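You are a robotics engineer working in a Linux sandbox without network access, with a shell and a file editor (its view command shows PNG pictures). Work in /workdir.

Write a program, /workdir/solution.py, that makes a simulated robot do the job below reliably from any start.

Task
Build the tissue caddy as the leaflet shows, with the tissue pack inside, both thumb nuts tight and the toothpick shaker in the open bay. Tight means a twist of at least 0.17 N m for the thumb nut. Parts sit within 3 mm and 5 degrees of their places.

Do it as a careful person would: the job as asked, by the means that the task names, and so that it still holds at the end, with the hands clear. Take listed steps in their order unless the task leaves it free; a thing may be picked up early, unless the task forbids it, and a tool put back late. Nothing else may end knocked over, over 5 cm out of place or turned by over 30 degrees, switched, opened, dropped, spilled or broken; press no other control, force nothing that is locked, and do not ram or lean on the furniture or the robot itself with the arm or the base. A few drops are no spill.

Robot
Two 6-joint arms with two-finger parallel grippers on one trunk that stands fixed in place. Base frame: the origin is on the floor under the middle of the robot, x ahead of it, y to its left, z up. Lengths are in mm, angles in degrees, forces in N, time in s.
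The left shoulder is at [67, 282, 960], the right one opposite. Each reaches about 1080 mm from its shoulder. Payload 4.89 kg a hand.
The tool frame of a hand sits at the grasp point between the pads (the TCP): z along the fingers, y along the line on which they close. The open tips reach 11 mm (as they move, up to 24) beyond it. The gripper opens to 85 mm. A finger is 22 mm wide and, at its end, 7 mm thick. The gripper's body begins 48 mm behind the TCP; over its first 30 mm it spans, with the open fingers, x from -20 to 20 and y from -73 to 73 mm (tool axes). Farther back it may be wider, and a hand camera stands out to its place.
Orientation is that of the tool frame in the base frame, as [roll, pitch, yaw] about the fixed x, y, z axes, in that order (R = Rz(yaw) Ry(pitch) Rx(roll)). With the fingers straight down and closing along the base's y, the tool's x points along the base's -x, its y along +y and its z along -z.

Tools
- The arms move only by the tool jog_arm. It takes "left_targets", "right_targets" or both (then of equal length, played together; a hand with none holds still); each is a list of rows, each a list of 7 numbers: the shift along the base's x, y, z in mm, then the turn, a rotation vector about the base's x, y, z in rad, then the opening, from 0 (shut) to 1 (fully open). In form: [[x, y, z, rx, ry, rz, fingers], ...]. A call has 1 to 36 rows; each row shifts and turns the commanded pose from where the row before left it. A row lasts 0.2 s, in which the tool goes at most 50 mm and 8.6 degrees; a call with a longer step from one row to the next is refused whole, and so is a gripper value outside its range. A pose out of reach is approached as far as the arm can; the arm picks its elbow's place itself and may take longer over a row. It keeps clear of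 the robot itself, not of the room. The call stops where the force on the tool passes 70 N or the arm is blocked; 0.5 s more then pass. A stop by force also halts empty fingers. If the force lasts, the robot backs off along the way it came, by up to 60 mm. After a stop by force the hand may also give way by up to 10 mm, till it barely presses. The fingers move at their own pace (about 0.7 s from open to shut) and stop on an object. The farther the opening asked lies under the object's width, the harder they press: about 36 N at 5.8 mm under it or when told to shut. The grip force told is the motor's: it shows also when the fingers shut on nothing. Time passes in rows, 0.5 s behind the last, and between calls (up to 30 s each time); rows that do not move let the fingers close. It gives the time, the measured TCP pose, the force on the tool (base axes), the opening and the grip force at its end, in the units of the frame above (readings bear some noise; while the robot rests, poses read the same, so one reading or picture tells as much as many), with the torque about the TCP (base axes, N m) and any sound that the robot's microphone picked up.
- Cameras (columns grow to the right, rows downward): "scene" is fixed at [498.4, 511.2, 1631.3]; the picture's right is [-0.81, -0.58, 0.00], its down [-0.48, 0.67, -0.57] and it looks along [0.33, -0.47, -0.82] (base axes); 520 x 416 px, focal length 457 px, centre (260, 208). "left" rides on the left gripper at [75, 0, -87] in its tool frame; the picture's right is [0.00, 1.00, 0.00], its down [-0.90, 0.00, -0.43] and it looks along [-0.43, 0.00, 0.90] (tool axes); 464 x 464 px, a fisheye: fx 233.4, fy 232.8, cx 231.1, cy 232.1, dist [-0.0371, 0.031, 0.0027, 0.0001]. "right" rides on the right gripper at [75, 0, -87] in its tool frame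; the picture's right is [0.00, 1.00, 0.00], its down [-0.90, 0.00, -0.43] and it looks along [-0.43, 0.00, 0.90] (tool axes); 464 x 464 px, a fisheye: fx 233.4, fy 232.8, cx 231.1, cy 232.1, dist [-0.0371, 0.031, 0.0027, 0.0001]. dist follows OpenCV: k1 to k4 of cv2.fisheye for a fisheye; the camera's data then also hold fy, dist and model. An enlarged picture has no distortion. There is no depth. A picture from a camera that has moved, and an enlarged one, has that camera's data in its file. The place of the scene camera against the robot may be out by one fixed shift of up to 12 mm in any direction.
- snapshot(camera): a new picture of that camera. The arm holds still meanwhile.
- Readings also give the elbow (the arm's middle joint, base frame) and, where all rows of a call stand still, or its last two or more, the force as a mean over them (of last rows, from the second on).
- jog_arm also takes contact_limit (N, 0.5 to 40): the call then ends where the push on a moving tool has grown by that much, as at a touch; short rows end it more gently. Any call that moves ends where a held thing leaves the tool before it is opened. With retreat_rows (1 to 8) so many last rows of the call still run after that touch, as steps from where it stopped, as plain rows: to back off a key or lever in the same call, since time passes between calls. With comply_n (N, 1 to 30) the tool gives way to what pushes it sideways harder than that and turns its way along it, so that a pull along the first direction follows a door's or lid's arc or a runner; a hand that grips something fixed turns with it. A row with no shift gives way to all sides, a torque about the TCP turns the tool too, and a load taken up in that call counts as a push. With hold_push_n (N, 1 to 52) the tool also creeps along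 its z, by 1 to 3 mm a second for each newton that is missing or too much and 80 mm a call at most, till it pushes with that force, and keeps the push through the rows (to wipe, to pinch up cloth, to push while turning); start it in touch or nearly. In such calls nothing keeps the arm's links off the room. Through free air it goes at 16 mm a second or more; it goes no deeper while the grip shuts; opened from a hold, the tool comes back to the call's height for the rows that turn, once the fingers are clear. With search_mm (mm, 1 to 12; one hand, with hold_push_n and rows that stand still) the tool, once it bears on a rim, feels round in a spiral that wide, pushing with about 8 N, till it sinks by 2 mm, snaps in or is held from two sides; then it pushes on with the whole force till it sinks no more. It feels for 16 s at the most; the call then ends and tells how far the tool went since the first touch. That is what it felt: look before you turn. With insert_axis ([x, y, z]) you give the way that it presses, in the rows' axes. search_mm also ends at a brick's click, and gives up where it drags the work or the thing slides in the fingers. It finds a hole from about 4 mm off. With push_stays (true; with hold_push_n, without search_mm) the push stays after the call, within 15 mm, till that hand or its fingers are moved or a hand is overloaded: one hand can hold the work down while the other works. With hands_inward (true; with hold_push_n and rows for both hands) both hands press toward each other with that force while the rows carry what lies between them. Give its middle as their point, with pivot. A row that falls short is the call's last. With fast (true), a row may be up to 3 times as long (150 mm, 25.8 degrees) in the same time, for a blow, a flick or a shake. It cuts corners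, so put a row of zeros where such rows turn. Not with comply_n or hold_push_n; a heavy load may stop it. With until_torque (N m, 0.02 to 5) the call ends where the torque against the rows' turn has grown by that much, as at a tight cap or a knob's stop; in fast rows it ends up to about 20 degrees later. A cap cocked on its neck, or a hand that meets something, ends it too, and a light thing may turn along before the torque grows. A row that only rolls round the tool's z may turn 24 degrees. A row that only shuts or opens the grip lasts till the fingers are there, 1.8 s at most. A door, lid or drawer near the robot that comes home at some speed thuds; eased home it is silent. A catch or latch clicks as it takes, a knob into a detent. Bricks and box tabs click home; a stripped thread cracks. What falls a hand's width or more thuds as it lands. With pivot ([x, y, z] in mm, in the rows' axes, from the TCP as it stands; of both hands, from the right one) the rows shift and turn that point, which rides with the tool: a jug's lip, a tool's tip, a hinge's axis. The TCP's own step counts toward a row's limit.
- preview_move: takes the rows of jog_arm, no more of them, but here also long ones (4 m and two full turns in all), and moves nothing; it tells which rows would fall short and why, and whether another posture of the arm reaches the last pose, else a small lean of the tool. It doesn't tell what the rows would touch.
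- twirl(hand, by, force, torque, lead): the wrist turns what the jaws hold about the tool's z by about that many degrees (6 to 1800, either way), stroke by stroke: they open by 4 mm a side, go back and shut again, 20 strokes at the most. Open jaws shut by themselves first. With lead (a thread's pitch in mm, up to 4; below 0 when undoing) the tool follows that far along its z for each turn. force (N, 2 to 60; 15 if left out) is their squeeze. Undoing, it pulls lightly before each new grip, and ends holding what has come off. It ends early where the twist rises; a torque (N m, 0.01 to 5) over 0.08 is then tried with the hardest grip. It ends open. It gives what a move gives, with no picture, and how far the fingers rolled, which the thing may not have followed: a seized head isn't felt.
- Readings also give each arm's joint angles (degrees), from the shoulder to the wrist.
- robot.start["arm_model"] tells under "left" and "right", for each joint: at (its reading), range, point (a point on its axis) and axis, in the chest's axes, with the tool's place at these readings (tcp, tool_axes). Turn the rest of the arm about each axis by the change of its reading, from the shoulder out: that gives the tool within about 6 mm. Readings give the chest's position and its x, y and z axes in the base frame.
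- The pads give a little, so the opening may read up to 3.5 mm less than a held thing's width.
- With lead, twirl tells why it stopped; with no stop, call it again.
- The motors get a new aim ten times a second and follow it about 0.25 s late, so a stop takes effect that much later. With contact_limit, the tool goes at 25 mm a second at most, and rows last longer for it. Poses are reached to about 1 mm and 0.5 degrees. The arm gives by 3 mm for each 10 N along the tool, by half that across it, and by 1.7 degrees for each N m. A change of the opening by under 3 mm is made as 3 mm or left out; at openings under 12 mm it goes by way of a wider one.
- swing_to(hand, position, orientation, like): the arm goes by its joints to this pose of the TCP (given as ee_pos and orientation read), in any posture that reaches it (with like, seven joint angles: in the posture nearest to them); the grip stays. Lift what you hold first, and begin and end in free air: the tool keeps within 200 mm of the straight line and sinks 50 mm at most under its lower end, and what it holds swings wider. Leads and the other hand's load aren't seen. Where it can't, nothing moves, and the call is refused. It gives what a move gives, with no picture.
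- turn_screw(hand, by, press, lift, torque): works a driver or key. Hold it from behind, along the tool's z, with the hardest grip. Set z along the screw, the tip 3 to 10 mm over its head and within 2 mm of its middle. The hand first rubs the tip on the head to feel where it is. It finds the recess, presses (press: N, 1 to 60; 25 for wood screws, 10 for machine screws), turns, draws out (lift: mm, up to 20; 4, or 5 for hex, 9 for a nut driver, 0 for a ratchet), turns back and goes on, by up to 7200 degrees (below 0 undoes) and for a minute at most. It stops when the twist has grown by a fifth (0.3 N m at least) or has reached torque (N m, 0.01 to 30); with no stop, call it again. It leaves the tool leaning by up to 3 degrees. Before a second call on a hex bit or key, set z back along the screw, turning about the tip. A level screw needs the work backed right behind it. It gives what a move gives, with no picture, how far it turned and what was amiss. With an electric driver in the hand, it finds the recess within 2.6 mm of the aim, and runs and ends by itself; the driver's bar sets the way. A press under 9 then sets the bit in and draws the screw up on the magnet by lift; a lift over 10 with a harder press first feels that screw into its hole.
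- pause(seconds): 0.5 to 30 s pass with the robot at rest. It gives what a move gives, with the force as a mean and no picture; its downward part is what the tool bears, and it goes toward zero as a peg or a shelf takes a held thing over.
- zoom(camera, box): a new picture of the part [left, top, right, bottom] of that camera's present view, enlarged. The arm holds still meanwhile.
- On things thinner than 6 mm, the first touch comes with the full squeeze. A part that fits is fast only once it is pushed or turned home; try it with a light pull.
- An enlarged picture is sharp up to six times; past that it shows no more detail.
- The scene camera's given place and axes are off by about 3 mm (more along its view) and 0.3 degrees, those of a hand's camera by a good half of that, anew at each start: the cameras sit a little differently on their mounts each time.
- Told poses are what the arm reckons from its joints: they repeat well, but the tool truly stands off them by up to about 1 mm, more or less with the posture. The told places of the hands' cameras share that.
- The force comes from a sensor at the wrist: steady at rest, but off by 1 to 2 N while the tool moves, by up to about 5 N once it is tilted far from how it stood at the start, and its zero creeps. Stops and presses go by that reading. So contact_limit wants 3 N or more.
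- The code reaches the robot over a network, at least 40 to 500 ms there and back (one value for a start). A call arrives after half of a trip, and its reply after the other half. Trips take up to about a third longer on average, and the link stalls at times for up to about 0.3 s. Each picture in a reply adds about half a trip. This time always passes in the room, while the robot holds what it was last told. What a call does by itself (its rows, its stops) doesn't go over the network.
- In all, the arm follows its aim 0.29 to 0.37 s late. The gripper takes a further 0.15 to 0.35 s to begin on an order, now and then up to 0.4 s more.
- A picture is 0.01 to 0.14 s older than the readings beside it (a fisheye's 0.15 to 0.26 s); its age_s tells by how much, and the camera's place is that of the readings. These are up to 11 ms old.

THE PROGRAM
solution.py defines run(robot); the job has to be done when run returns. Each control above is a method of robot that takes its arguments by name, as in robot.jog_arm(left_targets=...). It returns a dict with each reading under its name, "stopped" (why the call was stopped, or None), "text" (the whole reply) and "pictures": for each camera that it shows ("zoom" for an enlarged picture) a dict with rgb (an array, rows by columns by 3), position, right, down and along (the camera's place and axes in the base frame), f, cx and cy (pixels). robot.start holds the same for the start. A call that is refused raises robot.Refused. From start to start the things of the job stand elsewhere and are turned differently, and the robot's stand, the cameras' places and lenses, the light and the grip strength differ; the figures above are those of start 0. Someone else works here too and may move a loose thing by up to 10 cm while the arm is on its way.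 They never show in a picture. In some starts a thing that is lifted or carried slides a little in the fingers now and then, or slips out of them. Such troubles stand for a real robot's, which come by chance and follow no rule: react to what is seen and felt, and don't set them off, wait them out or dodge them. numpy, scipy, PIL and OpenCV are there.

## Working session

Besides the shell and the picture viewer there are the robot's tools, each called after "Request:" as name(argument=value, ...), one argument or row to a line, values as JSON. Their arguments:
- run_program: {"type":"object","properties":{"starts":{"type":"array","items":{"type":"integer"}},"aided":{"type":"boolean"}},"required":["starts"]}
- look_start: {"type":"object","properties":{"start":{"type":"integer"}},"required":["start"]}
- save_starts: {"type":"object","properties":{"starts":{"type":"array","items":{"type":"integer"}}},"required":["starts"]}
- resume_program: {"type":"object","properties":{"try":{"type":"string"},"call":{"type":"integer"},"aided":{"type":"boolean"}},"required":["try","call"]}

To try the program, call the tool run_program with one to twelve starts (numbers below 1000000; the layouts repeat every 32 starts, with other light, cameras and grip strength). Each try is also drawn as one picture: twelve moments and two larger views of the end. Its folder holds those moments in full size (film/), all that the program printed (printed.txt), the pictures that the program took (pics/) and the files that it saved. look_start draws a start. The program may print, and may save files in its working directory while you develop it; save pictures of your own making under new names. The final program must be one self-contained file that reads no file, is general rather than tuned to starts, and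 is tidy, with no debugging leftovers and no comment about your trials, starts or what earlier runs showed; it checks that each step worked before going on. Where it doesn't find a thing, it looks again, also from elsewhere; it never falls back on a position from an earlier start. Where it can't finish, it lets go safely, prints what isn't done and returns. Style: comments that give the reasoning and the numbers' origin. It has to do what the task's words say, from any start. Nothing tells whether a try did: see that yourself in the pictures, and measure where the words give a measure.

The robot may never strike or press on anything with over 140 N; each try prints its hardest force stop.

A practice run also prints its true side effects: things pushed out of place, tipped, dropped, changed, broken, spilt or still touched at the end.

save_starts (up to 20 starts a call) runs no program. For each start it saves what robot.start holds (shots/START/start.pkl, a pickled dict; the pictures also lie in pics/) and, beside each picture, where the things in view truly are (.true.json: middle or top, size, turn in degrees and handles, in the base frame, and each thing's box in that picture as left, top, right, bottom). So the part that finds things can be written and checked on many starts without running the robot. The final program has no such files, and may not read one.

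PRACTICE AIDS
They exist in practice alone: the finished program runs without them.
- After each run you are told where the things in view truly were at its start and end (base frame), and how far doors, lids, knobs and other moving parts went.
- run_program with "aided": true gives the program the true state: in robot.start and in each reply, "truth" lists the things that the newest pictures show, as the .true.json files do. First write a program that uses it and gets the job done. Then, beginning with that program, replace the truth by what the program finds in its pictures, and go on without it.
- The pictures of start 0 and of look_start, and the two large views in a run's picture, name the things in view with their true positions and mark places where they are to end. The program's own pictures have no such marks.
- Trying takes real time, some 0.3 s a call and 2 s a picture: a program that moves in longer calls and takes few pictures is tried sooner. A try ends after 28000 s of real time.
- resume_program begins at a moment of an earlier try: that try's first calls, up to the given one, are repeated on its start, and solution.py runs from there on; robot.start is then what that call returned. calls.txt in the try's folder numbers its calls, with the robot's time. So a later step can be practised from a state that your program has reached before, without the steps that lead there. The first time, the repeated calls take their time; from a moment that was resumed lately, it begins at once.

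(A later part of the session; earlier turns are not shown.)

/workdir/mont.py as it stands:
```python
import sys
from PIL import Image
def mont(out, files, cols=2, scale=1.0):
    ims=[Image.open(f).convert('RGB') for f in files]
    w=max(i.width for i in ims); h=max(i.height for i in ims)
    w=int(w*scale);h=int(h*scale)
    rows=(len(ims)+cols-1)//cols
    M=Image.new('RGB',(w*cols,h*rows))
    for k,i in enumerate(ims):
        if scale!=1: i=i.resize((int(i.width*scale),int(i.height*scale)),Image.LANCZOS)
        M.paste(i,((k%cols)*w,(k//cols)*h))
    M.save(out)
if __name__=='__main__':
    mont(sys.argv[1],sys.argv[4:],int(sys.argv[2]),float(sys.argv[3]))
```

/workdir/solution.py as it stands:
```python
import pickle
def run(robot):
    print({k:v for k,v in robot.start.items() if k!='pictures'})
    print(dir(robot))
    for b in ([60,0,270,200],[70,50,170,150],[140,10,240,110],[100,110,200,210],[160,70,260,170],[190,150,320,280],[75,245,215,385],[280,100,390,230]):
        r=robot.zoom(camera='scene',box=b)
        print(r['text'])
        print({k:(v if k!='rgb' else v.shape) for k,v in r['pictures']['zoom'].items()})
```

```bash
cd /workdir && python3 mont.py tmp/a.png 4 0.95 $(for i in 0 1 2 3 4 5 6 7 8 9 10 11 12 13 14 15; do echo shots/$i/pics/000_scene.png; done); python3 - <<'EOF'
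import json,pickle
for s in range(16):
    d=pickle.load(open(f'shots/{s}/start.pkl','rb'))
    T={}
    for c in ('scene','left','right'):
        for t in json.load(open(f'shots/{s}/pics/000_{c}.true.json'))['things']:
            T[(t['name'],tuple(t['centre']))]=t
    print('---',s,d['left_ee_pos'],d['right_ee_pos'],d['chest position'],d['pictures']['scene']['position'],d['pictures']['scene']['along'],d['pictures']['scene']['f'])
    for k,t in sorted(T.items()): print('  ',t['name'],t['centre'],t['size'],t['yaw'],t['foot_top_z'])
EOF
```

```text
--- 0 [509.8, 309.8, 1093.2] [520.9, -207.5, 1056.5] [-0.1, 0.0, 960.1] [ 498.4  511.2 1631.3] [ 0.3345 -0.4652 -0.8196] 456.7
   caddy frame [848.0, 42.0, 787.0] [238.0, 108.0, 95.0] -98.0 [740.0, 835.0]
   cross panel [870.0, 409.0, 779.0] [71.0, 5.0, 62.0] 13.0 [748.0, 809.0]
   cross panel [884.0, 346.0, 779.0] [71.0, 5.0, 62.0] 13.0 [748.0, 809.0]
   cross panel [905.0, 253.0, 779.0] [71.0, 5.0, 62.0] 13.0 [748.0, 809.0]
   long panel [863.0, 440.0, 779.0] [141.0, 5.0, 62.0] 13.0 [748.0, 809.0]
   long panel [891.0, 315.0, 779.0] [141.0, 5.0, 62.0] 13.0 [748.0, 809.0]
   short panel [877.0, 378.0, 779.0] [51.0, 5.0, 62.0] 13.0 [748.0, 809.0]
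   short panel [898.0, 284.0, 779.0] [51.0, 5.0, 62.0] 13.0 [748.0, 809.0]
   slotted lid [875.0, -266.0, 756.0] [166.0, 100.0, 8.0] -62.0 [752.0, 760.0]
   thumb nut [711.0, 244.0, 747.0] [23.0, 23.0, 15.0] -73.0 [740.0, 755.0]
   thumb nut [946.0, -32.0, 747.0] [23.0, 23.0, 15.0] -94.0 [740.0, 755.0]
   tissue pack [686.0, -110.0, 765.0] [122.0, 56.0, 50.0] -141.0 [740.0, 790.0]
   toothpick shaker [1000.0, 28.0, 783.0] [40.0, 40.0, 86.0] 18.0 [740.0, 826.0]
--- 1 [622.6, 342.7, 1044.3] [506.8, -238.2, 1047.9] [0.0, 0.2, 960.1] [ 529.2 -546.1 1654.2] [ 0.313   0.5219 -0.7935] 443.2
   caddy frame [879.0, -28.0, 787.0] [238.0, 108.0, 95.0] -86.0 [740.0, 835.0]
   cross panel [871.0, 187.0, 779.0] [71.0, 5.0, 62.0] -24.0 [748.0, 809.0]
   cross panel [910.0, 275.0, 779.0] [71.0, 5.0, 62.0] -24.0 [748.0, 809.0]
   cross panel [936.0, 333.0, 779.0] [71.0, 5.0, 62.0] -24.0 [748.0, 809.0]
   long panel [897.0, 246.0, 779.0] [141.0, 5.0, 62.0] -24.0 [748.0, 809.0]
   long panel [949.0, 362.0, 779.0] [141.0, 5.0, 62.0] -24.0 [748.0, 809.0]
   panel stand [910.0, 275.0, 753.0] [224.0, 90.0, 26.0] -114.0 [740.0, 766.0]
   short panel [884.0, 216.0, 779.0] [51.0, 5.0, 62.0] -24.0 [748.0, 809.0]
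   short panel [923.0, 304.0, 779.0] [51.0, 5.0, 62.0] -24.0 [748.0, 809.0]
   slotted lid [933.0, -326.0, 756.0] [166.0, 100.0, 8.0] -58.0 [752.0, 760.0]
   thumb nut [689.0, 90.0, 747.0] [23.0, 23.0, 15.0] -146.0 [740.0, 755.0]
   thumb nut [985.0, 17.0, 747.0] [23.0, 23.0, 15.0] 95.0 [740.0, 755.0]
   tissue pack [787.0, -246.0, 765.0] [122.0, 56.0, 50.0] -93.0 [740.0, 790.0]
   toothpick shaker [751.0, -19.0, 783.0] [40.0, 40.0, 86.0] 64.0 [740.0, 826.0]
--- 2 [584.0, 152.3, 1079.1] [675.2, -261.0, 1028.8] [-0.1, -0.0, 959.9] [ 418.6  932.1 1500.9] [ 0.3361 -0.776  -0.5338] 571.5
   caddy frame [840.0, -125.0, 787.0] [238.0, 108.0, 95.0] 2.0 [740.0, 835.0]
   cross panel [851.0, 283.0, 779.0] [71.0, 5.0, 62.0] 5.0 [748.0, 809.0]
   cross panel [857.0, 219.0, 779.0] [71.0, 5.0, 62.0] 5.0 [748.0, 809.0]
   cross panel [866.0, 124.0, 779.0] [71.0, 5.0, 62.0] 5.0 [748.0, 809.0]
   lid rest [850.0, -369.0, 746.0] [130.0, 58.0, 12.0] -90.0 [740.0, 752.0]
   long panel [848.0, 315.0, 779.0] [141.0, 5.0, 62.0] 5.0 [748.0, 809.0]
   long panel [860.0, 187.0, 779.0] [141.0, 5.0, 62.0] 5.0 [748.0, 809.0]
   panel stand [857.0, 219.0, 753.0] [224.0, 90.0, 26.0] -85.0 [740.0, 766.0]
   short panel [854.0, 251.0, 779.0] [51.0, 5.0, 62.0] 5.0 [748.0, 809.0]
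   short panel [863.0, 156.0, 779.0] [51.0, 5.0, 62.0] 5.0 [748.0, 809.0]
   slotted lid [850.0, -369.0, 756.0] [166.0, 100.0, 8.0] -90.0 [752.0, 760.0]
   thumb nut [679.0, -149.0, 747.0] [23.0, 23.0, 15.0] -26.0 [740.0, 755.0]
   thumb nut [685.0, -93.0, 747.0] [23.0, 23.0, 15.0] 150.0 [740.0, 755.0]
   tissue pack [717.0, -331.0, 765.0] [122.0, 56.0, 50.0] 147.0 [740.0, 790.0]
   toothpick shaker [669.0, 266.0, 783.0] [40.0, 40.0, 86.0] 66.0 [740.0, 826.0]
--- 3 [386.3, 610.8, 1059.2] [632.6, -342.3, 1030.4] [0.1, 0.2, 960.0] [ 615.8  897.6 1621.3] [ 0.0141 -0.7094 -0.7046] 502.4
   black tray [215.0, 830.0, 755.0] [220.0, 220.0, 30.0] 0.0 [740.0, 770.0]
   caddy frame [861.0, -48.0, 787.0] [238.0, 108.0, 95.0] -90.0 [740.0, 835.0]
   cross panel [889.0, 132.0, 779.0] [71.0, 5.0, 62.0] -16.0 [748.0, 809.0]
   cross panel [914.0, 225.0, 779.0] [71.0, 5.0, 62.0] -16.0 [748.0, 809.0]
   cross panel [932.0, 286.0, 779.0] [71.0, 5.0, 62.0] -16.0 [748.0, 809.0]
   lid rest [895.0, -273.0, 746.0] [130.0, 58.0, 12.0] -88.0 [740.0, 752.0]
   long panel [906.0, 194.0, 779.0] [141.0, 5.0, 62.0] -16.0 [748.0, 809.0]
   long panel [940.0, 317.0, 779.0] [141.0, 5.0, 62.0] -16.0 [748.0, 809.0]
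   short panel [897.0, 163.0, 779.0] [51.0, 5.0, 62.0] -16.0 [748.0, 809.0]
   short panel [923.0, 256.0, 779.0] [51.0, 5.0, 62.0] -16.0 [748.0, 809.0]
   slotted lid [895.0, -273.0, 756.0] [166.0, 100.0, 8.0] -88.0 [752.0, 760.0]
   thumb nut [742.0, -52.0, 747.0] [23.0, 23.0, 15.0] 128.0 [740.0, 755.0]
   thumb nut [750.0, -156.0, 747.0] [23.0, 23.0, 15.0] 8.0 [740.0, 755.0]
   tissue pack [734.0, -257.0, 765.0] [122.0, 56.0, 50.0] -127.0 [740.0, 790.0]
   toothpick shaker [698.0, 126.0, 783.0] [40.0, 40.0, 86.0] 93.0 [740.0, 826.0]
--- 4 [634.1, 279.1, 1084.6] [624.9, -304.5, 1072.6] [0.1, 0.0, 960.0] [ 355.  -712.6 1374.5] [ 0.5017  0.6399 -0.5821] 525.1
   caddy frame [910.0, -130.0, 787.0] [238.0, 108.0, 95.0] -125.0 [740.0, 835.0]
   cross panel [852.0, 71.0, 779.0] [71.0, 5.0, 62.0] -4.0 [748.0, 809.0]
   cross panel [859.0, 167.0, 779.0] [71.0, 5.0, 62.0] -4.0 [748.0, 809.0]
   cross panel [864.0, 231.0, 779.0] [71.0, 5.0, 62.0] -4.0 [748.0, 809.0]
   long panel [856.0, 135.0, 779.0] [141.0, 5.0, 62.0] -4.0 [748.0, 809.0]
   long panel [866.0, 263.0, 779.0] [141.0, 5.0, 62.0] -4.0 [748.0, 809.0]
   panel stand [859.0, 167.0, 753.0] [224.0, 90.0, 26.0] -94.0 [740.0, 766.0]
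   short panel [854.0, 103.0, 779.0] [51.0, 5.0, 62.0] -4.0 [748.0, 809.0]
   short panel [861.0, 199.0, 779.0] [51.0, 5.0, 62.0] -4.0 [748.0, 809.0]
   slotted lid [960.0, -388.0, 756.0] [166.0, 100.0, 8.0] -61.0 [752.0, 760.0]
   thumb nut [704.0, -194.0, 747.0] [23.0, 23.0, 15.0] -124.0 [740.0, 755.0]
   thumb nut [1000.0, 29.0, 747.0] [23.0, 23.0, 15.0] -177.0 [740.0, 755.0]
   tissue pack [758.0, -360.0, 765.0] [122.0, 56.0, 50.0] -21.0 [740.0, 790.0]
   toothpick shaker [706.0, -65.0, 783.0] [40.0, 40.0, 86.0] 128.0 [740.0, 826.0]
--- 5 [544.6, 133.9, 1035.7] [573.7, -242.5, 1069.8] [-0.2, 0.2, 960.0] [ 440.2  448.5 1544.6] [ 0.4715 -0.4411 -0.7637] 505.4
   caddy frame [811.0, -102.0, 787.0] [238.0, 108.0, 95.0] -175.0 [740.0, 835.0]
   cross panel [777.0, 244.0, 779.0] [71.0, 5.0, 62.0] 9.0 [748.0, 809.0]
   cross panel [787.0, 181.0, 779.0] [71.0, 5.0, 62.0] 9.0 [748.0, 809.0]
   cross panel [802.0, 86.0, 779.0] [71.0, 5.0, 62.0] 9.0 [748.0, 809.0]
   long panel [772.0, 276.0, 779.0] [141.0, 5.0, 62.0] 9.0 [748.0, 809.0]
   long panel [792.0, 149.0, 779.0] [141.0, 5.0, 62.0] 9.0 [748.0, 809.0]
   panel stand [787.0, 181.0, 753.0] [224.0, 90.0, 26.0] -81.0 [740.0, 766.0]
   short panel [782.0, 212.0, 779.0] [51.0, 5.0, 62.0] 9.0 [748.0, 809.0]
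   short panel [797.0, 118.0, 779.0] [51.0, 5.0, 62.0] 9.0 [748.0, 809.0]
   slotted lid [892.0, -280.0, 756.0] [166.0, 100.0, 8.0] -89.0 [752.0, 760.0]
   thumb nut [650.0, -208.0, 747.0] [23.0, 23.0, 15.0] -87.0 [740.0, 755.0]
   thumb nut [794.0, 17.0, 747.0] [23.0, 23.0, 15.0] 115.0 [740.0, 755.0]
   tissue pack [733.0, -321.0, 765.0] [122.0, 56.0, 50.0] -42.0 [740.0, 790.0]
   toothpick shaker [953.0, 264.0, 783.0] [40.0, 40.0, 86.0] 91.0 [740.0, 826.0]
--- 6 [537.4, 254.7, 995.4] [633.6, -269.7, 1005.5] [0.1, 0.0, 959.9] [ 538.7  650.2 1398.6] [ 0.3712 -0.6998 -0.6104] 496.0
   caddy frame [880.0, -64.0, 787.0] [238.0, 108.0, 95.0] -91.0 [740.0, 835.0]
   cross panel [907.0, 143.0, 779.0] [71.0, 5.0, 62.0] -2.0 [748.0, 809.0]
   cross panel [911.0, 239.0, 779.0] [71.0, 5.0, 62.0] -2.0 [748.0, 809.0]
   cross panel [913.0, 303.0, 779.0] [71.0, 5.0, 62.0] -2.0 [748.0, 809.0]
   lid rest [881.0, -355.0, 746.0] [130.0, 58.0, 12.0] -120.0 [740.0, 752.0]
   long panel [910.0, 207.0, 779.0] [141.0, 5.0, 62.0] -2.0 [748.0, 809.0]
   long panel [914.0, 335.0, 779.0] [141.0, 5.0, 62.0] -2.0 [748.0, 809.0]
   panel stand [911.0, 239.0, 753.0] [224.0, 90.0, 26.0] -92.0 [740.0, 766.0]
   short panel [909.0, 175.0, 779.0] [51.0, 5.0, 62.0] -2.0 [748.0, 809.0]
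   short panel [912.0, 271.0, 779.0] [51.0, 5.0, 62.0] -2.0 [748.0, 809.0]
   slotted lid [881.0, -355.0, 756.0] [166.0, 100.0, 8.0] -120.0 [752.0, 760.0]
   thumb nut [671.0, 125.0, 747.0] [23.0, 23.0, 15.0] -155.0 [740.0, 755.0]
   thumb nut [983.0, -195.0, 747.0] [23.0, 23.0, 15.0] 70.0 [740.0, 755.0]
   tissue pack [736.0, -49.0, 765.0] [122.0, 56.0, 50.0] 58.0 [740.0, 790.0]
   toothpick shaker [653.0, -205.0, 783.0] [40.0, 40.0, 86.0] 18.0 [740.0, 826.0]
--- 7 [610.8, 247.6, 1041.9] [594.9, -244.3, 1023.3] [0.0, 0.1, 960.2] [ 403.5  929.8 1560.4] [ 0.3307 -0.7476 -0.5759] 571.5
   caddy frame [895.0, -79.0, 787.0] [238.0, 108.0, 95.0] 104.0 [740.0, 835.0]
   cross panel [767.0, 241.0, 779.0] [71.0, 5.0, 62.0] 0.0 [748.0, 809.0]
   cross panel [767.0, 305.0, 779.0] [71.0, 5.0, 62.0] 0.0 [748.0, 809.0]
   cross panel [768.0, 145.0, 779.0] [71.0, 5.0, 62.0] 0.0 [748.0, 809.0]
   lid rest [913.0, -355.0, 746.0] [130.0, 58.0, 12.0] -107.0 [740.0, 752.0]
   long panel [767.0, 337.0, 779.0] [141.0, 5.0, 62.0] 0.0 [748.0, 809.0]
   long panel [768.0, 209.0, 779.0] [141.0, 5.0, 62.0] 0.0 [748.0, 809.0]
   panel stand [767.0, 241.0, 753.0] [224.0, 90.0, 26.0] -90.0 [740.0, 766.0]
   short panel [767.0, 273.0, 779.0] [51.0, 5.0, 62.0] 0.0 [748.0, 809.0]
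   short panel [768.0, 177.0, 779.0] [51.0, 5.0, 62.0] 0.0 [748.0, 809.0]
   slotted lid [913.0, -355.0, 756.0] [166.0, 100.0, 8.0] -107.0 [752.0, 760.0]
   thumb nut [667.0, -47.0, 747.0] [23.0, 23.0, 15.0] -78.0 [740.0, 755.0]
   thumb nut [872.0, 132.0, 747.0] [23.0, 23.0, 15.0] 151.0 [740.0, 755.0]
   tissue pack [762.0, -304.0, 765.0] [122.0, 56.0, 50.0] 74.0 [740.0, 790.0]
   toothpick shaker [723.0, -81.0, 783.0] [40.0, 40.0, 86.0] 10.0 [740.0, 826.0]
--- 8 [543.0, 139.4, 1059.9] [592.1, -427.5, 1023.1] [0.1, 0.1, 960.0] [ 612.7  600.1 1419.6] [ 0.1915 -0.7306 -0.6553] 450.7
   caddy frame [978.0, -121.0, 787.0] [238.0, 108.0, 95.0] -98.0 [740.0, 835.0]
   cross panel [736.0, 73.0, 779.0] [71.0, 5.0, 62.0] -10.0 [748.0, 809.0]
   cross panel [751.0, 168.0, 779.0] [71.0, 5.0, 62.0] -10.0 [748.0, 809.0]
   cross panel [762.0, 231.0, 779.0] [71.0, 5.0, 62.0] -10.0 [748.0, 809.0]
   long panel [746.0, 137.0, 779.0] [141.0, 5.0, 62.0] -10.0 [748.0, 809.0]
   long panel [767.0, 263.0, 779.0] [141.0, 5.0, 62.0] -10.0 [748.0, 809.0]
   panel stand [751.0, 168.0, 753.0] [224.0, 90.0, 26.0] -100.0 [740.0, 766.0]
   short panel [741.0, 105.0, 779.0] [51.0, 5.0, 62.0] -10.0 [748.0, 809.0]
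   short panel [757.0, 200.0, 779.0] [51.0, 5.0, 62.0] -10.0 [748.0, 809.0]
   slotted lid [951.0, -363.0, 756.0] [166.0, 100.0, 8.0] -102.0 [752.0, 760.0]
   thumb nut [755.0, -426.0, 747.0] [23.0, 23.0, 15.0] -66.0 [740.0, 755.0]
   thumb nut [856.0, 100.0, 747.0] [23.0, 23.0, 15.0] -171.0 [740.0, 755.0]
   tissue pack [816.0, -324.0, 765.0] [122.0, 56.0, 50.0] -71.0 [740.0, 790.0]
   toothpick shaker [791.0, -63.0, 783.0] [40.0, 40.0, 86.0] 62.0 [740.0, 826.0]
--- 9 [652.9, 376.0, 1052.9] [539.2, -153.8, 1008.8] [-0.0, 0.1, 959.8] [ 654.9 -483.5 1629. ] [ 0.1679  0.5131 -0.8418] 413.4
   caddy frame [874.0, -11.0, 787.0] [238.0, 108.0, 95.0] 107.0 [740.0, 835.0]
   cross panel [828.0, 312.0, 779.0] [71.0, 5.0, 62.0] 30.0 [748.0, 809.0]
   cross panel [860.0, 257.0, 779.0] [71.0, 5.0, 62.0] 30.0 [748.0, 809.0]
   cross panel [908.0, 174.0, 779.0] [71.0, 5.0, 62.0] 30.0 [748.0, 809.0]
   long panel [812.0, 340.0, 779.0] [141.0, 5.0, 62.0] 30.0 [748.0, 809.0]
   long panel [876.0, 229.0, 779.0] [141.0, 5.0, 62.0] 30.0 [748.0, 809.0]
   panel stand [860.0, 257.0, 753.0] [224.0, 90.0, 26.0] -60.0 [740.0, 766.0]
   short panel [844.0, 285.0, 779.0] [51.0, 5.0, 62.0] 30.0 [748.0, 809.0]
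   short panel [892.0, 202.0, 779.0] [51.0, 5.0, 62.0] 30.0 [748.0, 809.0]
   slotted lid [929.0, -296.0, 756.0] [166.0, 100.0, 8.0] -85.0 [752.0, 760.0]
   thumb nut [619.0, 32.0, 747.0] [23.0, 23.0, 15.0] 92.0 [740.0, 755.0]
   thumb nut [720.0, 84.0, 747.0] [23.0, 23.0, 15.0] -68.0 [740.0, 755.0]
   tissue pack [780.0, -272.0, 765.0] [122.0, 56.0, 50.0] -38.0 [740.0, 790.0]
   toothpick shaker [649.0, 101.0, 783.0] [40.0, 40.0, 86.0] -107.0 [740.0, 826.0]
--- 10 [656.2, 260.6, 1091.0] [687.2, -290.9, 990.4] [0.2, -0.0, 959.9] [ 525.3 -137.6 1747.9] [ 0.33    0.0741 -0.9411] 529.5
   caddy frame [915.0, -84.0, 787.0] [238.0, 108.0, 95.0] 93.0 [740.0, 835.0]
   cross panel [889.0, 128.0, 779.0] [71.0, 5.0, 62.0] -13.0 [748.0, 809.0]
   cross panel [911.0, 221.0, 779.0] [71.0, 5.0, 62.0] -13.0 [748.0, 809.0]
   cross panel [925.0, 284.0, 779.0] [71.0, 5.0, 62.0] -13.0 [748.0, 809.0]
   lid rest [920.0, -365.0, 746.0] [130.0, 58.0, 12.0] -83.0 [740.0, 752.0]
   long panel [904.0, 190.0, 779.0] [141.0, 5.0, 62.0] -13.0 [748.0, 809.0]
   long panel [932.0, 315.0, 779.0] [141.0, 5.0, 62.0] -13.0 [748.0, 809.0]
   panel stand [911.0, 221.0, 753.0] [224.0, 90.0, 26.0] -103.0 [740.0, 766.0]
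   short panel [896.0, 159.0, 779.0] [51.0, 5.0, 62.0] -13.0 [748.0, 809.0]
   short panel [918.0, 253.0, 779.0] [51.0, 5.0, 62.0] -13.0 [748.0, 809.0]
   slotted lid [920.0, -365.0, 756.0] [166.0, 100.0, 8.0] -83.0 [752.0, 760.0]
   thumb nut [641.0, -156.0, 747.0] [23.0, 23.0, 15.0] -104.0 [740.0, 755.0]
   thumb nut [664.0, 222.0, 747.0] [23.0, 23.0, 15.0] 1.0 [740.0, 755.0]
   tissue pack [660.0, -306.0, 765.0] [122.0, 56.0, 50.0] -74.0 [740.0, 790.0]
   toothpick shaker [764.0, -126.0, 783.0] [40.0, 40.0, 86.0] -97.0 [740.0, 826.0]
--- 11 [384.3, 614.0, 992.0] [610.3, -255.8, 1007.4] [0.2, 0.0, 960.1] [ 394.9  731.  1702.6] [ 0.3382 -0.5998 -0.7252] 571.5
   black tray [215.0, 880.0, 755.0] [220.0, 220.0, 30.0] 0.0 [740.0, 770.0]
   caddy frame [860.0, -37.0, 787.0] [238.0, 108.0, 95.0] -104.0 [740.0, 835.0]
   cross panel [812.0, 344.0, 779.0] [71.0, 5.0, 62.0] 4.0 [748.0, 809.0]
   cross panel [817.0, 280.0, 779.0] [71.0, 5.0, 62.0] 4.0 [748.0, 809.0]
   cross panel [824.0, 185.0, 779.0] [71.0, 5.0, 62.0] 4.0 [748.0, 809.0]
   lid rest [847.0, -313.0, 746.0] [130.0, 58.0, 12.0] -105.0 [740.0, 752.0]
   long panel [810.0, 376.0, 779.0] [141.0, 5.0, 62.0] 4.0 [748.0, 809.0]
   long panel [819.0, 248.0, 779.0] [141.0, 5.0, 62.0] 4.0 [748.0, 809.0]
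   short panel [815.0, 312.0, 779.0] [51.0, 5.0, 62.0] 4.0 [748.0, 809.0]
   short panel [822.0, 216.0, 779.0] [51.0, 5.0, 62.0] 4.0 [748.0, 809.0]
   slotted lid [847.0, -313.0, 756.0] [166.0, 100.0, 8.0] -105.0 [752.0, 760.0]
   thumb nut [671.0, 30.0, 747.0] [23.0, 23.0, 15.0] -31.0 [740.0, 755.0]
   thumb nut [1006.0, -211.0, 747.0] [23.0, 23.0, 15.0] 177.0 [740.0, 755.0]
   tissue pack [690.0, -245.0, 765.0] [122.0, 56.0, 50.0] -137.0 [740.0, 790.0]
   toothpick shaker [967.0, 142.0, 783.0] [40.0, 40.0, 86.0] 45.0 [740.0, 826.0]
--- 12 [510.2, 231.4, 1014.4] [523.5, -201.0, 1037.4] [-0.1, -0.0, 959.8] [ 466.5  986.3 1519.3] [ 0.306  -0.7945 -0.5246] 571.5
   caddy frame [820.0, -103.0, 787.0] [238.0, 108.0, 95.0] -87.0 [740.0, 835.0]
   cross panel [781.0, 142.0, 779.0] [71.0, 5.0, 62.0] -37.0 [748.0, 809.0]
   cross panel [838.0, 219.0, 779.0] [71.0, 5.0, 62.0] -37.0 [748.0, 809.0]
   cross panel [876.0, 271.0, 779.0] [71.0, 5.0, 62.0] -37.0 [748.0, 809.0]
   long panel [819.0, 194.0, 779.0] [141.0, 5.0, 62.0] -37.0 [748.0, 809.0]
   long panel [895.0, 296.0, 779.0] [141.0, 5.0, 62.0] -37.0 [748.0, 809.0]
   panel stand [838.0, 219.0, 753.0] [224.0, 90.0, 26.0] -127.0 [740.0, 766.0]
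   short panel [800.0, 168.0, 779.0] [51.0, 5.0, 62.0] -37.0 [748.0, 809.0]
   short panel [857.0, 245.0, 779.0] [51.0, 5.0, 62.0] -37.0 [748.0, 809.0]
   slotted lid [895.0, -334.0, 756.0] [166.0, 100.0, 8.0] -95.0 [752.0, 760.0]
   thumb nut [714.0, -12.0, 747.0] [23.0, 23.0, 15.0] 134.0 [740.0, 755.0]
   thumb nut [934.0, 1.0, 747.0] [23.0, 23.0, 15.0] -52.0 [740.0, 755.0]
   tissue pack [754.0, -409.0, 765.0] [122.0, 56.0, 50.0] -160.0 [740.0, 790.0]
   toothpick shaker [648.0, 78.0, 783.0] [40.0, 40.0, 86.0] -32.0 [740.0, 826.0]
--- 13 [514.3, 223.2, 1078.6] [653.4, -359.0, 1066.0] [0.1, -0.0, 959.9] [ 466.1  366.4 1628.4] [ 0.3695 -0.4276 -0.825 ] 440.1
   caddy frame [794.0, -21.0, 787.0] [238.0, 108.0, 95.0] 169.0 [740.0, 835.0]
   cross panel [787.0, 277.0, 779.0] [71.0, 5.0, 62.0] 31.0 [748.0, 809.0]
   cross panel [820.0, 222.0, 779.0] [71.0, 5.0, 62.0] 31.0 [748.0, 809.0]
   cross panel [869.0, 139.0, 779.0] [71.0, 5.0, 62.0] 31.0 [748.0, 809.0]
   long panel [771.0, 304.0, 779.0] [141.0, 5.0, 62.0] 31.0 [748.0, 809.0]
   long panel [836.0, 194.0, 779.0] [141.0, 5.0, 62.0] 31.0 [748.0, 809.0]
   panel stand [820.0, 222.0, 753.0] [224.0, 90.0, 26.0] -59.0 [740.0, 766.0]
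   short panel [804.0, 249.0, 779.0] [51.0, 5.0, 62.0] 31.0 [748.0, 809.0]
   short panel [853.0, 167.0, 779.0] [51.0, 5.0, 62.0] 31.0 [748.0, 809.0]
   slotted lid [948.0, -342.0, 756.0] [166.0, 100.0, 8.0] -74.0 [752.0, 760.0]
   thumb nut [669.0, -287.0, 747.0] [23.0, 23.0, 15.0] 169.0 [740.0, 755.0]
   thumb nut [924.0, -154.0, 747.0] [23.0, 23.0, 15.0] 160.0 [740.0, 755.0]
   tissue pack [775.0, -208.0, 765.0] [122.0, 56.0, 50.0] 88.0 [740.0, 790.0]
   toothpick shaker [984.0, 41.0, 783.0] [40.0, 40.0, 86.0] -151.0 [740.0, 826.0]
--- 14 [386.6, 629.6, 994.1] [609.5, -279.0, 1065.9] [0.1, 0.0, 959.8] [ 352.3  735.8 1692.3] [ 0.3892 -0.6016 -0.6976] 571.5
   black tray [215.0, 880.0, 755.0] [220.0, 220.0, 30.0] 0.0 [740.0, 770.0]
   caddy frame [882.0, -8.0, 787.0] [238.0, 108.0, 95.0] -85.0 [740.0, 835.0]
   cross panel [847.0, 329.0, 779.0] [71.0, 5.0, 62.0] 1.0 [748.0, 809.0]
   cross panel [848.0, 265.0, 779.0] [71.0, 5.0, 62.0] 1.0 [748.0, 809.0]
   cross panel [849.0, 169.0, 779.0] [71.0, 5.0, 62.0] 1.0 [748.0, 809.0]
   lid rest [899.0, -282.0, 746.0] [130.0, 58.0, 12.0] -76.0 [740.0, 752.0]
   long panel [847.0, 361.0, 779.0] [141.0, 5.0, 62.0] 1.0 [748.0, 809.0]
   long panel [848.0, 233.0, 779.0] [141.0, 5.0, 62.0] 1.0 [748.0, 809.0]
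   short panel [848.0, 297.0, 779.0] [51.0, 5.0, 62.0] 1.0 [748.0, 809.0]
   short panel [849.0, 201.0, 779.0] [51.0, 5.0, 62.0] 1.0 [748.0, 809.0]
   slotted lid [899.0, -282.0, 756.0] [166.0, 100.0, 8.0] -76.0 [752.0, 760.0]
   thumb nut [683.0, 17.0, 747.0] [23.0, 23.0, 15.0] -23.0 [740.0, 755.0]
   thumb nut [736.0, 166.0, 747.0] [23.0, 23.0, 15.0] 168.0 [740.0, 755.0]
   tissue pack [726.0, -265.0, 765.0] [122.0, 56.0, 50.0] 165.0 [740.0, 790.0]
   toothpick shaker [718.0, -43.0, 783.0] [40.0, 40.0, 86.0] -10.0 [740.0, 826.0]
--- 15 [687.2, 404.2, 1073.3] [661.9, -227.4, 1037.8] [0.1, 0.2, 959.8] [ 421.   125.9 1713.5] [ 0.3377 -0.0347 -0.9406] 465.1
   caddy frame [910.0, 27.0, 787.0] [238.0, 108.0, 95.0] 97.0 [740.0, 835.0]
   cross panel [668.0, 215.0, 779.0] [71.0, 5.0, 62.0] -32.0 [748.0, 809.0]
   cross panel [720.0, 296.0, 779.0] [71.0, 5.0, 62.0] -32.0 [748.0, 809.0]
   cross panel [754.0, 350.0, 779.0] [71.0, 5.0, 62.0] -32.0 [748.0, 809.0]
   lid rest [926.0, -218.0, 746.0] [130.0, 58.0, 12.0] -121.0 [740.0, 752.0]
   long panel [702.0, 269.0, 779.0] [141.0, 5.0, 62.0] -32.0 [748.0, 809.0]
   long panel [771.0, 377.0, 779.0] [141.0, 5.0, 62.0] -32.0 [748.0, 809.0]
   panel stand [720.0, 296.0, 753.0] [224.0, 90.0, 26.0] -122.0 [740.0, 766.0]
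   short panel [685.0, 242.0, 779.0] [51.0, 5.0, 62.0] -32.0 [748.0, 809.0]
   short panel [737.0, 323.0, 779.0] [51.0, 5.0, 62.0] -32.0 [748.0, 809.0]
   slotted lid [926.0, -218.0, 756.0] [166.0, 100.0, 8.0] -121.0 [752.0, 760.0]
   thumb nut [746.0, 63.0, 747.0] [23.0, 23.0, 15.0] -89.0 [740.0, 755.0]
   thumb nut [788.0, 50.0, 747.0] [23.0, 23.0, 15.0] 175.0 [740.0, 755.0]
   tissue pack [758.0, -260.0, 765.0] [122.0, 56.0, 50.0] 69.0 [740.0, 790.0]
   toothpick shaker [719.0, -114.0, 783.0] [40.0, 40.0, 86.0] 128.0 [740.0, 826.0]
```

View /workdir/tmp/a.png

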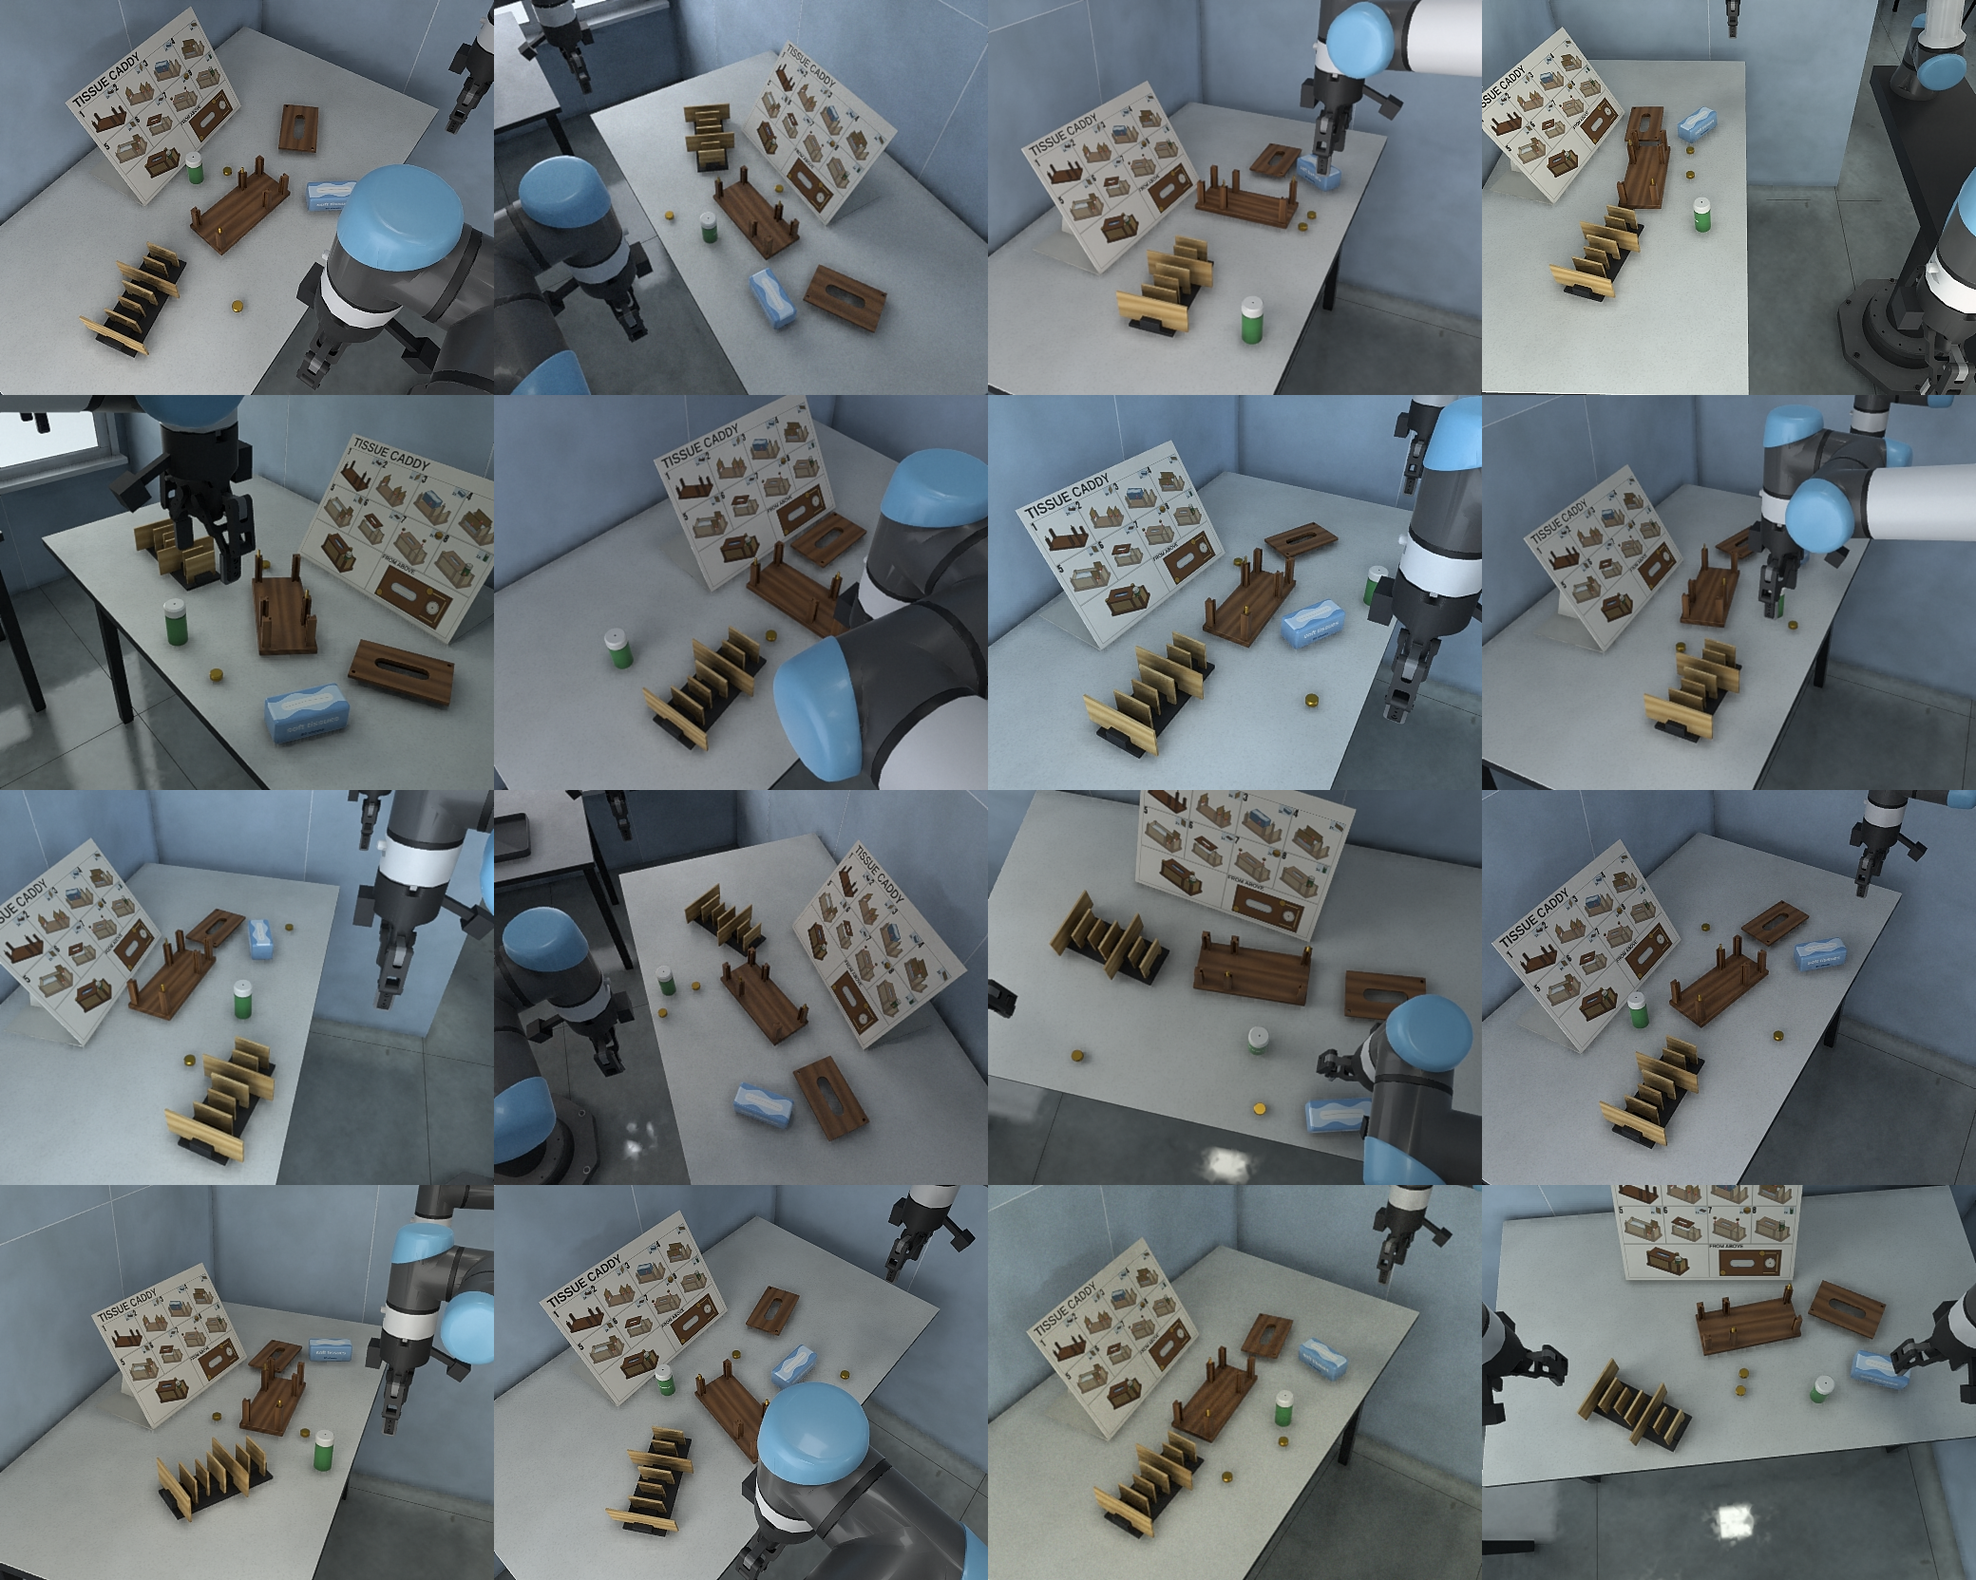

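```bash
cd /workdir && mkdir -p dev && cat > dev/xlib.py <<'EOF'
import pickle, math
import numpy as np, cv2
from scipy.spatial.transform import Rotation as Rot
np.set_printoptions(precision=2, suppress=True, linewidth=150)
def Rz(a): return Rot.from_euler('z',a,degrees=True).as_matrix()
def Rv(v,a): return Rot.from_rotvec(np.array(v,float)/np.linalg.norm(v)*math.radians(a)).as_matrix()
DOWN=np.diag([-1.,1,-1])
class X:
    def __init__(s,robot):
        s.r=robot; s.last=robot.start; s.n=0
        s.cmd={h:s.pose(h) for h in('left','right')}
        s.g={h:min(1,s.last[h+'_gripper_width']/85) for h in('left','right')}
        s.log=[]
    def pose(s,h):
        return np.array(s.last[h+'_ee_pos'],float),Rot.from_euler('xyz',s.last[h+'_orientation'],degrees=True).as_matrix()
    def call(s,name,**k):
        r=getattr(s.r,name)(**k)
        if 'left_ee_pos' in r: s.last=r
        return r
    def show(s,h,tag=''):
        L=s.last
        print(tag,h,'t',L['t'],L[h+'_ee_pos'],L[h+'_orientation'],'F',L[h+'_contact_force'],'T',L[h+'_torque'],'w',L[h+'_gripper_width'],L[h+'_gripper_force'],'stop',L['stopped'])
    def move(s,h,p=None,R=None,g=None,step=45,extra=0,**k):
        p0,R0=s.cmd[h]
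        p=p0 if p is None else np.array(p,float); R=R0 if R is None else R
        if g is not None: s.g[h]=g
        rv=Rot.from_matrix(R@R0.T).as_rotvec()
        n=max(1,math.ceil(np.linalg.norm(p-p0)/step),math.ceil(np.linalg.norm(rv)/0.14))
        rows=[[*map(float,(p-p0)/n),*map(float,rv/n),s.g[h]]]*n+[[0,0,0,0,0,0,s.g[h]]]*extra
        while rows:
            r=s.call('jog_arm',**{h+'_targets':rows[:36]},**k); rows=rows[36:]
            if r['stopped']: break
        s.cmd[h]=(p,R) if not r['stopped'] else s.pose(h)
        return r
    def zoom(s,h,c,half,tag=''):
        r=s.call('zoom',camera=h,box=[int(c[0]-half),int(c[1]-half),int(c[0]+half),int(c[1]+half)])
        p=r['pictures']['zoom']; s.keep(p,h,tag,r); return p
    def snap(s,h,tag=''):
        r=s.call('snapshot',camera=h); p=r['pictures'][h]; s.keep(p,h,tag,r); return p
    def keep(s,p,h,tag,r):
        s.log.append(dict(pic=p,cam=h,tag=tag,pose={k:s.pose(k) for k in('left','right')},truth=r.get('truth')))
    def save(s,name='log.pkl'):
        pickle.dump(s.log,open(name,'wb'))
    def fish(s,h,P):
        p,R=s.pose(h); c=p+R@[75,0,-87]
        d=R.T@(np.array(P,float)-c)
        v=np.array([d[1],d@[-.9026,0,-.4305],d@[-.4305,0,.9026]])
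        r=np.hypot(v[0],v[1]); th=math.atan2(r,v[2])
        return np.array([231,232])+233*th*v[:2]/max(r,1e-9)
    def truth(s,name):
        return [t for t in s.r.start['truth'] if t['name']==name]
EOF
cat > dev/e1.py <<'EOF'
def run(robot):
    x=X(robot)
    fr=x.truth('caddy frame')[0]; c=np.array(fr['centre']); F=Rz(fr['yaw'])
    for tgt in ([900,100,800],[940,200,800],[980,420,800],[1000,420,800],[860,0,800],[880,0,800]):
        p,R=x.cmd['left']
        r=robot.preview_move(left_targets=[[*map(float,np.array(tgt)-p),0,0,0,1]])
        print(tgt,r['text'])
    r=x.move('left',[800,50,960],DOWN); print(r['text']); print(list(r['pictures']))
    x.snap('left'); x.zoom('left',x.fish('left',c),110)
    for u in(-108,43,108):
        for v in (-42,42):
            P=c+F@[u,v,30]
            x.move('left',[P[0]-60,P[1]+5,870],DOWN); x.show('left')
            x.zoom('left',x.fish('left',P),39,'post %d %d'%(u,v))
    x.move('left',[800,50,960],DOWN)
    x.save()
EOF
cat dev/xlib.py dev/e1.py > solution.py
```

```text
(no output)
```

Request:
run_program(
  starts=[0],
  aided=true,
)

```text
start 0: the program ran to its end; ended at 22 s after 22 calls; force stops 0; side effects: none; picture: runs/004_start0/film.png
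truly, at the start (base frame, mm): caddy frame middle [848.0, 42.0, 787.0], turned -98.0 degrees; cross panel middle [905.0, 253.0, 779.0], turned 13.0 degrees; cross panel middle [884.0, 346.0, 779.0], turned 13.0 degrees; cross panel middle [870.0, 409.0, 779.0], turned 13.0 degrees; long panel middle [863.0, 440.0, 779.0], turned 13.0 degrees; long panel middle [891.0, 315.0, 779.0], turned 13.0 degrees; short panel middle [898.0, 284.0, 779.0], turned 13.0 degrees; short panel middle [877.0, 378.0, 779.0], turned 13.0 degrees; tissue pack middle [686.0, -110.0, 765.0], turned -141.0 degrees; slotted lid middle [875.0, -266.0, 756.0], turned -62.0 degrees; toothpick shaker middle [1000.0, 28.0, 783.0], turned 18.0 degrees; thumb nut middle [711.0, 244.0, 747.0], turned -73.0 degrees; thumb nut middle [946.0, -32.0, 747.0], turned -94.0 degrees
truly, at the end (base frame, mm): caddy frame middle [848.0, 42.0, 787.0], turned -98.0 degrees; cross panel middle [905.0, 253.0, 779.0], turned 13.0 degrees; cross panel middle [884.0, 346.0, 779.0], turned 13.0 degrees; cross panel middle [870.0, 409.0, 779.0], turned 13.0 degrees; long panel middle [863.0, 440.0, 779.0], turned 13.0 degrees; long panel middle [891.0, 315.0, 779.0], turned 13.0 degrees; short panel middle [898.0, 284.0, 779.0], turned 13.0 degrees; short panel middle [877.0, 378.0, 779.0], turned 13.0 degrees; tissue pack middle [686.0, -110.0, 765.0], turned -141.0 degrees; slotted lid middle [875.0, -266.0, 756.0], turned -62.0 degrees; toothpick shaker middle [1000.0, 28.0, 783.0], turned 18.0 degrees; thumb nut middle [711.0, 244.0, 747.0], turned -73.0 degrees; thumb nut middle [946.0, -32.0, 747.0], turned -94.0 degrees; panel stand middle [884.0, 346.0, 753.0], turned -77.0 degrees; leaflet middle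 [1150.0, -37.0, 873.0], turned -88.0 degrees; lid rest middle [875.0, -266.0, 746.0], turned -62.0 degrees
[900, 100, 800] every row is in reach
[940, 200, 800] every row is in reach
[980, 420, 800] every row is in reach
[1000, 420, 800] left hand would fall short: row 1 (row 1: joint 3 at its end (1 is at the shoulder); short by 20.0 mm and 0.0 degrees; no clear posture reaches the last pose from here; it does with the tool turned by [21.0, -21.0, 0.0] degrees about the base axes)
[860, 0, 800] every row is in reach
[880, 0, 800] every row is in reach
t: 4.5
left_ee_pos: [799.0, 50.0, 960.0]
left_orientation: [179.9, -0.1, 179.9]
left_contact_force: [-0.8, -0.5, 0.0]
left_torque: [0.06, -0.1, -0.01]
left_gripper_width: 85.2
left_gripper_force: 0.0
left_joint angles: [17.3, 50.0, 0.0, 44.6, 94.4, 90.1, 17.2]
left_elbow: [369.0, 317.1, 1233.0]
right_ee_pos: [520.7, -207.2, 1056.6]
right_orientation: [180.0, 0.0, 179.9]
right_contact_force: [0.2, -0.4, -0.1]
right_torque: [0.06, 0.05, -0.02]
right_gripper_width: 85.2
right_gripper_force: 0.0
right_joint angles: [9.5, 1.0, 0.0, 101.8, 102.7, 90.0, 9.6]
right_elbow: [66.0, -412.0, 1384.8]
left joints allow a turn about the tool's z of: [190.0, -150.0]
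chest position: [-0.2, 0.0, 960.1]
chest axes: [[1.0, -0.0001, 0.0001], [0.0001, 1.0, 0.0], [-0.0001, 0.0, 1.0]]
[]
 left t 8.0 [761.6, 158.8, 870.3] [180.0, 0.0, 179.9] F [-0.4, -0.5, 0.1] T [0.07, -0.07, 0.01] w 85.2 0.1 stop None
 left t 10.6 [843.9, 147.7, 870.9] [180.0, 0.0, 180.0] F [-0.5, -0.5, -0.1] T [0.08, -0.08, -0.01] w 85.2 0.1 stop None
 left t 13.5 [740.7, 10.5, 870.0] [180.0, 0.0, 180.0] F [-0.2, -0.2, 0.3] T [0.03, -0.01, -0.01] w 85.2 0.1 stop None
 left t 15.2 [823.0, -0.9, 869.8] [180.0, -0.1, 179.9] F [-0.2, -0.8, 0.3] T [0.11, -0.01, -0.01] w 85.2 0.0 stop None
 left t 18.0 [731.8, -54.4, 870.0] [180.0, 0.0, 180.0] F [0.0, -0.1, -0.4] T [0.02, 0.0, 0.0] w 85.2 0.0 stop None
 left t 19.8 [814.2, -66.1, 870.5] [180.0, -0.1, 179.9] F [-0.8, -0.8, -0.2] T [0.1, -0.1, -0.01] w 85.2 0.1 stop None
```

Request:
look_start(
  start=8,
)

```text
t: 0.0
left_ee_pos: [543.0, 139.4, 1059.9]
left_orientation: [180.0, 0.1, 180.0]
left_contact_force: [0.0, 0.0, 0.0]
left_torque: [0.0, 0.0, 0.0]
left_gripper_width: 85.2
left_gripper_force: 0.0
left_joint angles: [16.2, 7.8, 0.0, 93.8, 101.7, 90.0, 16.3]
left_elbow: [114.0, 397.0, 1380.9]
right_ee_pos: [592.1, -427.5, 1023.1]
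right_orientation: [-180.0, 0.0, 180.0]
right_contact_force: [0.0, 0.0, 0.0]
right_torque: [0.0, 0.0, 0.0]
right_gripper_width: 85.2
right_gripper_force: 0.0
right_joint angles: [-15.4, 5.5, 0.0, 101.9, 107.5, 90.0, -15.4]
right_elbow: [100.9, -424.0, 1383.0]
chest position: [0.1, 0.1, 960.0]
chest axes: [[1.0, 0.0, 0.0], [0.0, 1.0, 0.0], [0.0, 0.0, 1.0]]
pictures: runs/005_start8/pics/000_scene.png, runs/005_start8/pics/000_right.png, runs/005_start8/pics/000_left.png
```

```bash
cd /workdir && ls runs/004_start0 runs/004_start0/pics | head -50; P=runs/004_start0/pics; python3 mont.py tmp/a.png 4 1 $(ls $P/*.png | tail -8)
```

```text
runs/004_start0:
calls.txt
film
film.png
log.pkl
pics
printed.txt
solution.py

runs/004_start0/pics:
000_left.json
000_left.png
000_right.json
000_right.png
000_scene.json
000_scene.png
008_left.json
008_left.png
009_zoom.json
009_zoom.png
012_zoom.json
012_zoom.png
015_zoom.json
015_zoom.png
017_zoom.json
017_zoom.png
019_zoom.json
019_zoom.png
022_zoom.json
022_zoom.png
024_zoom.json
024_zoom.png
```

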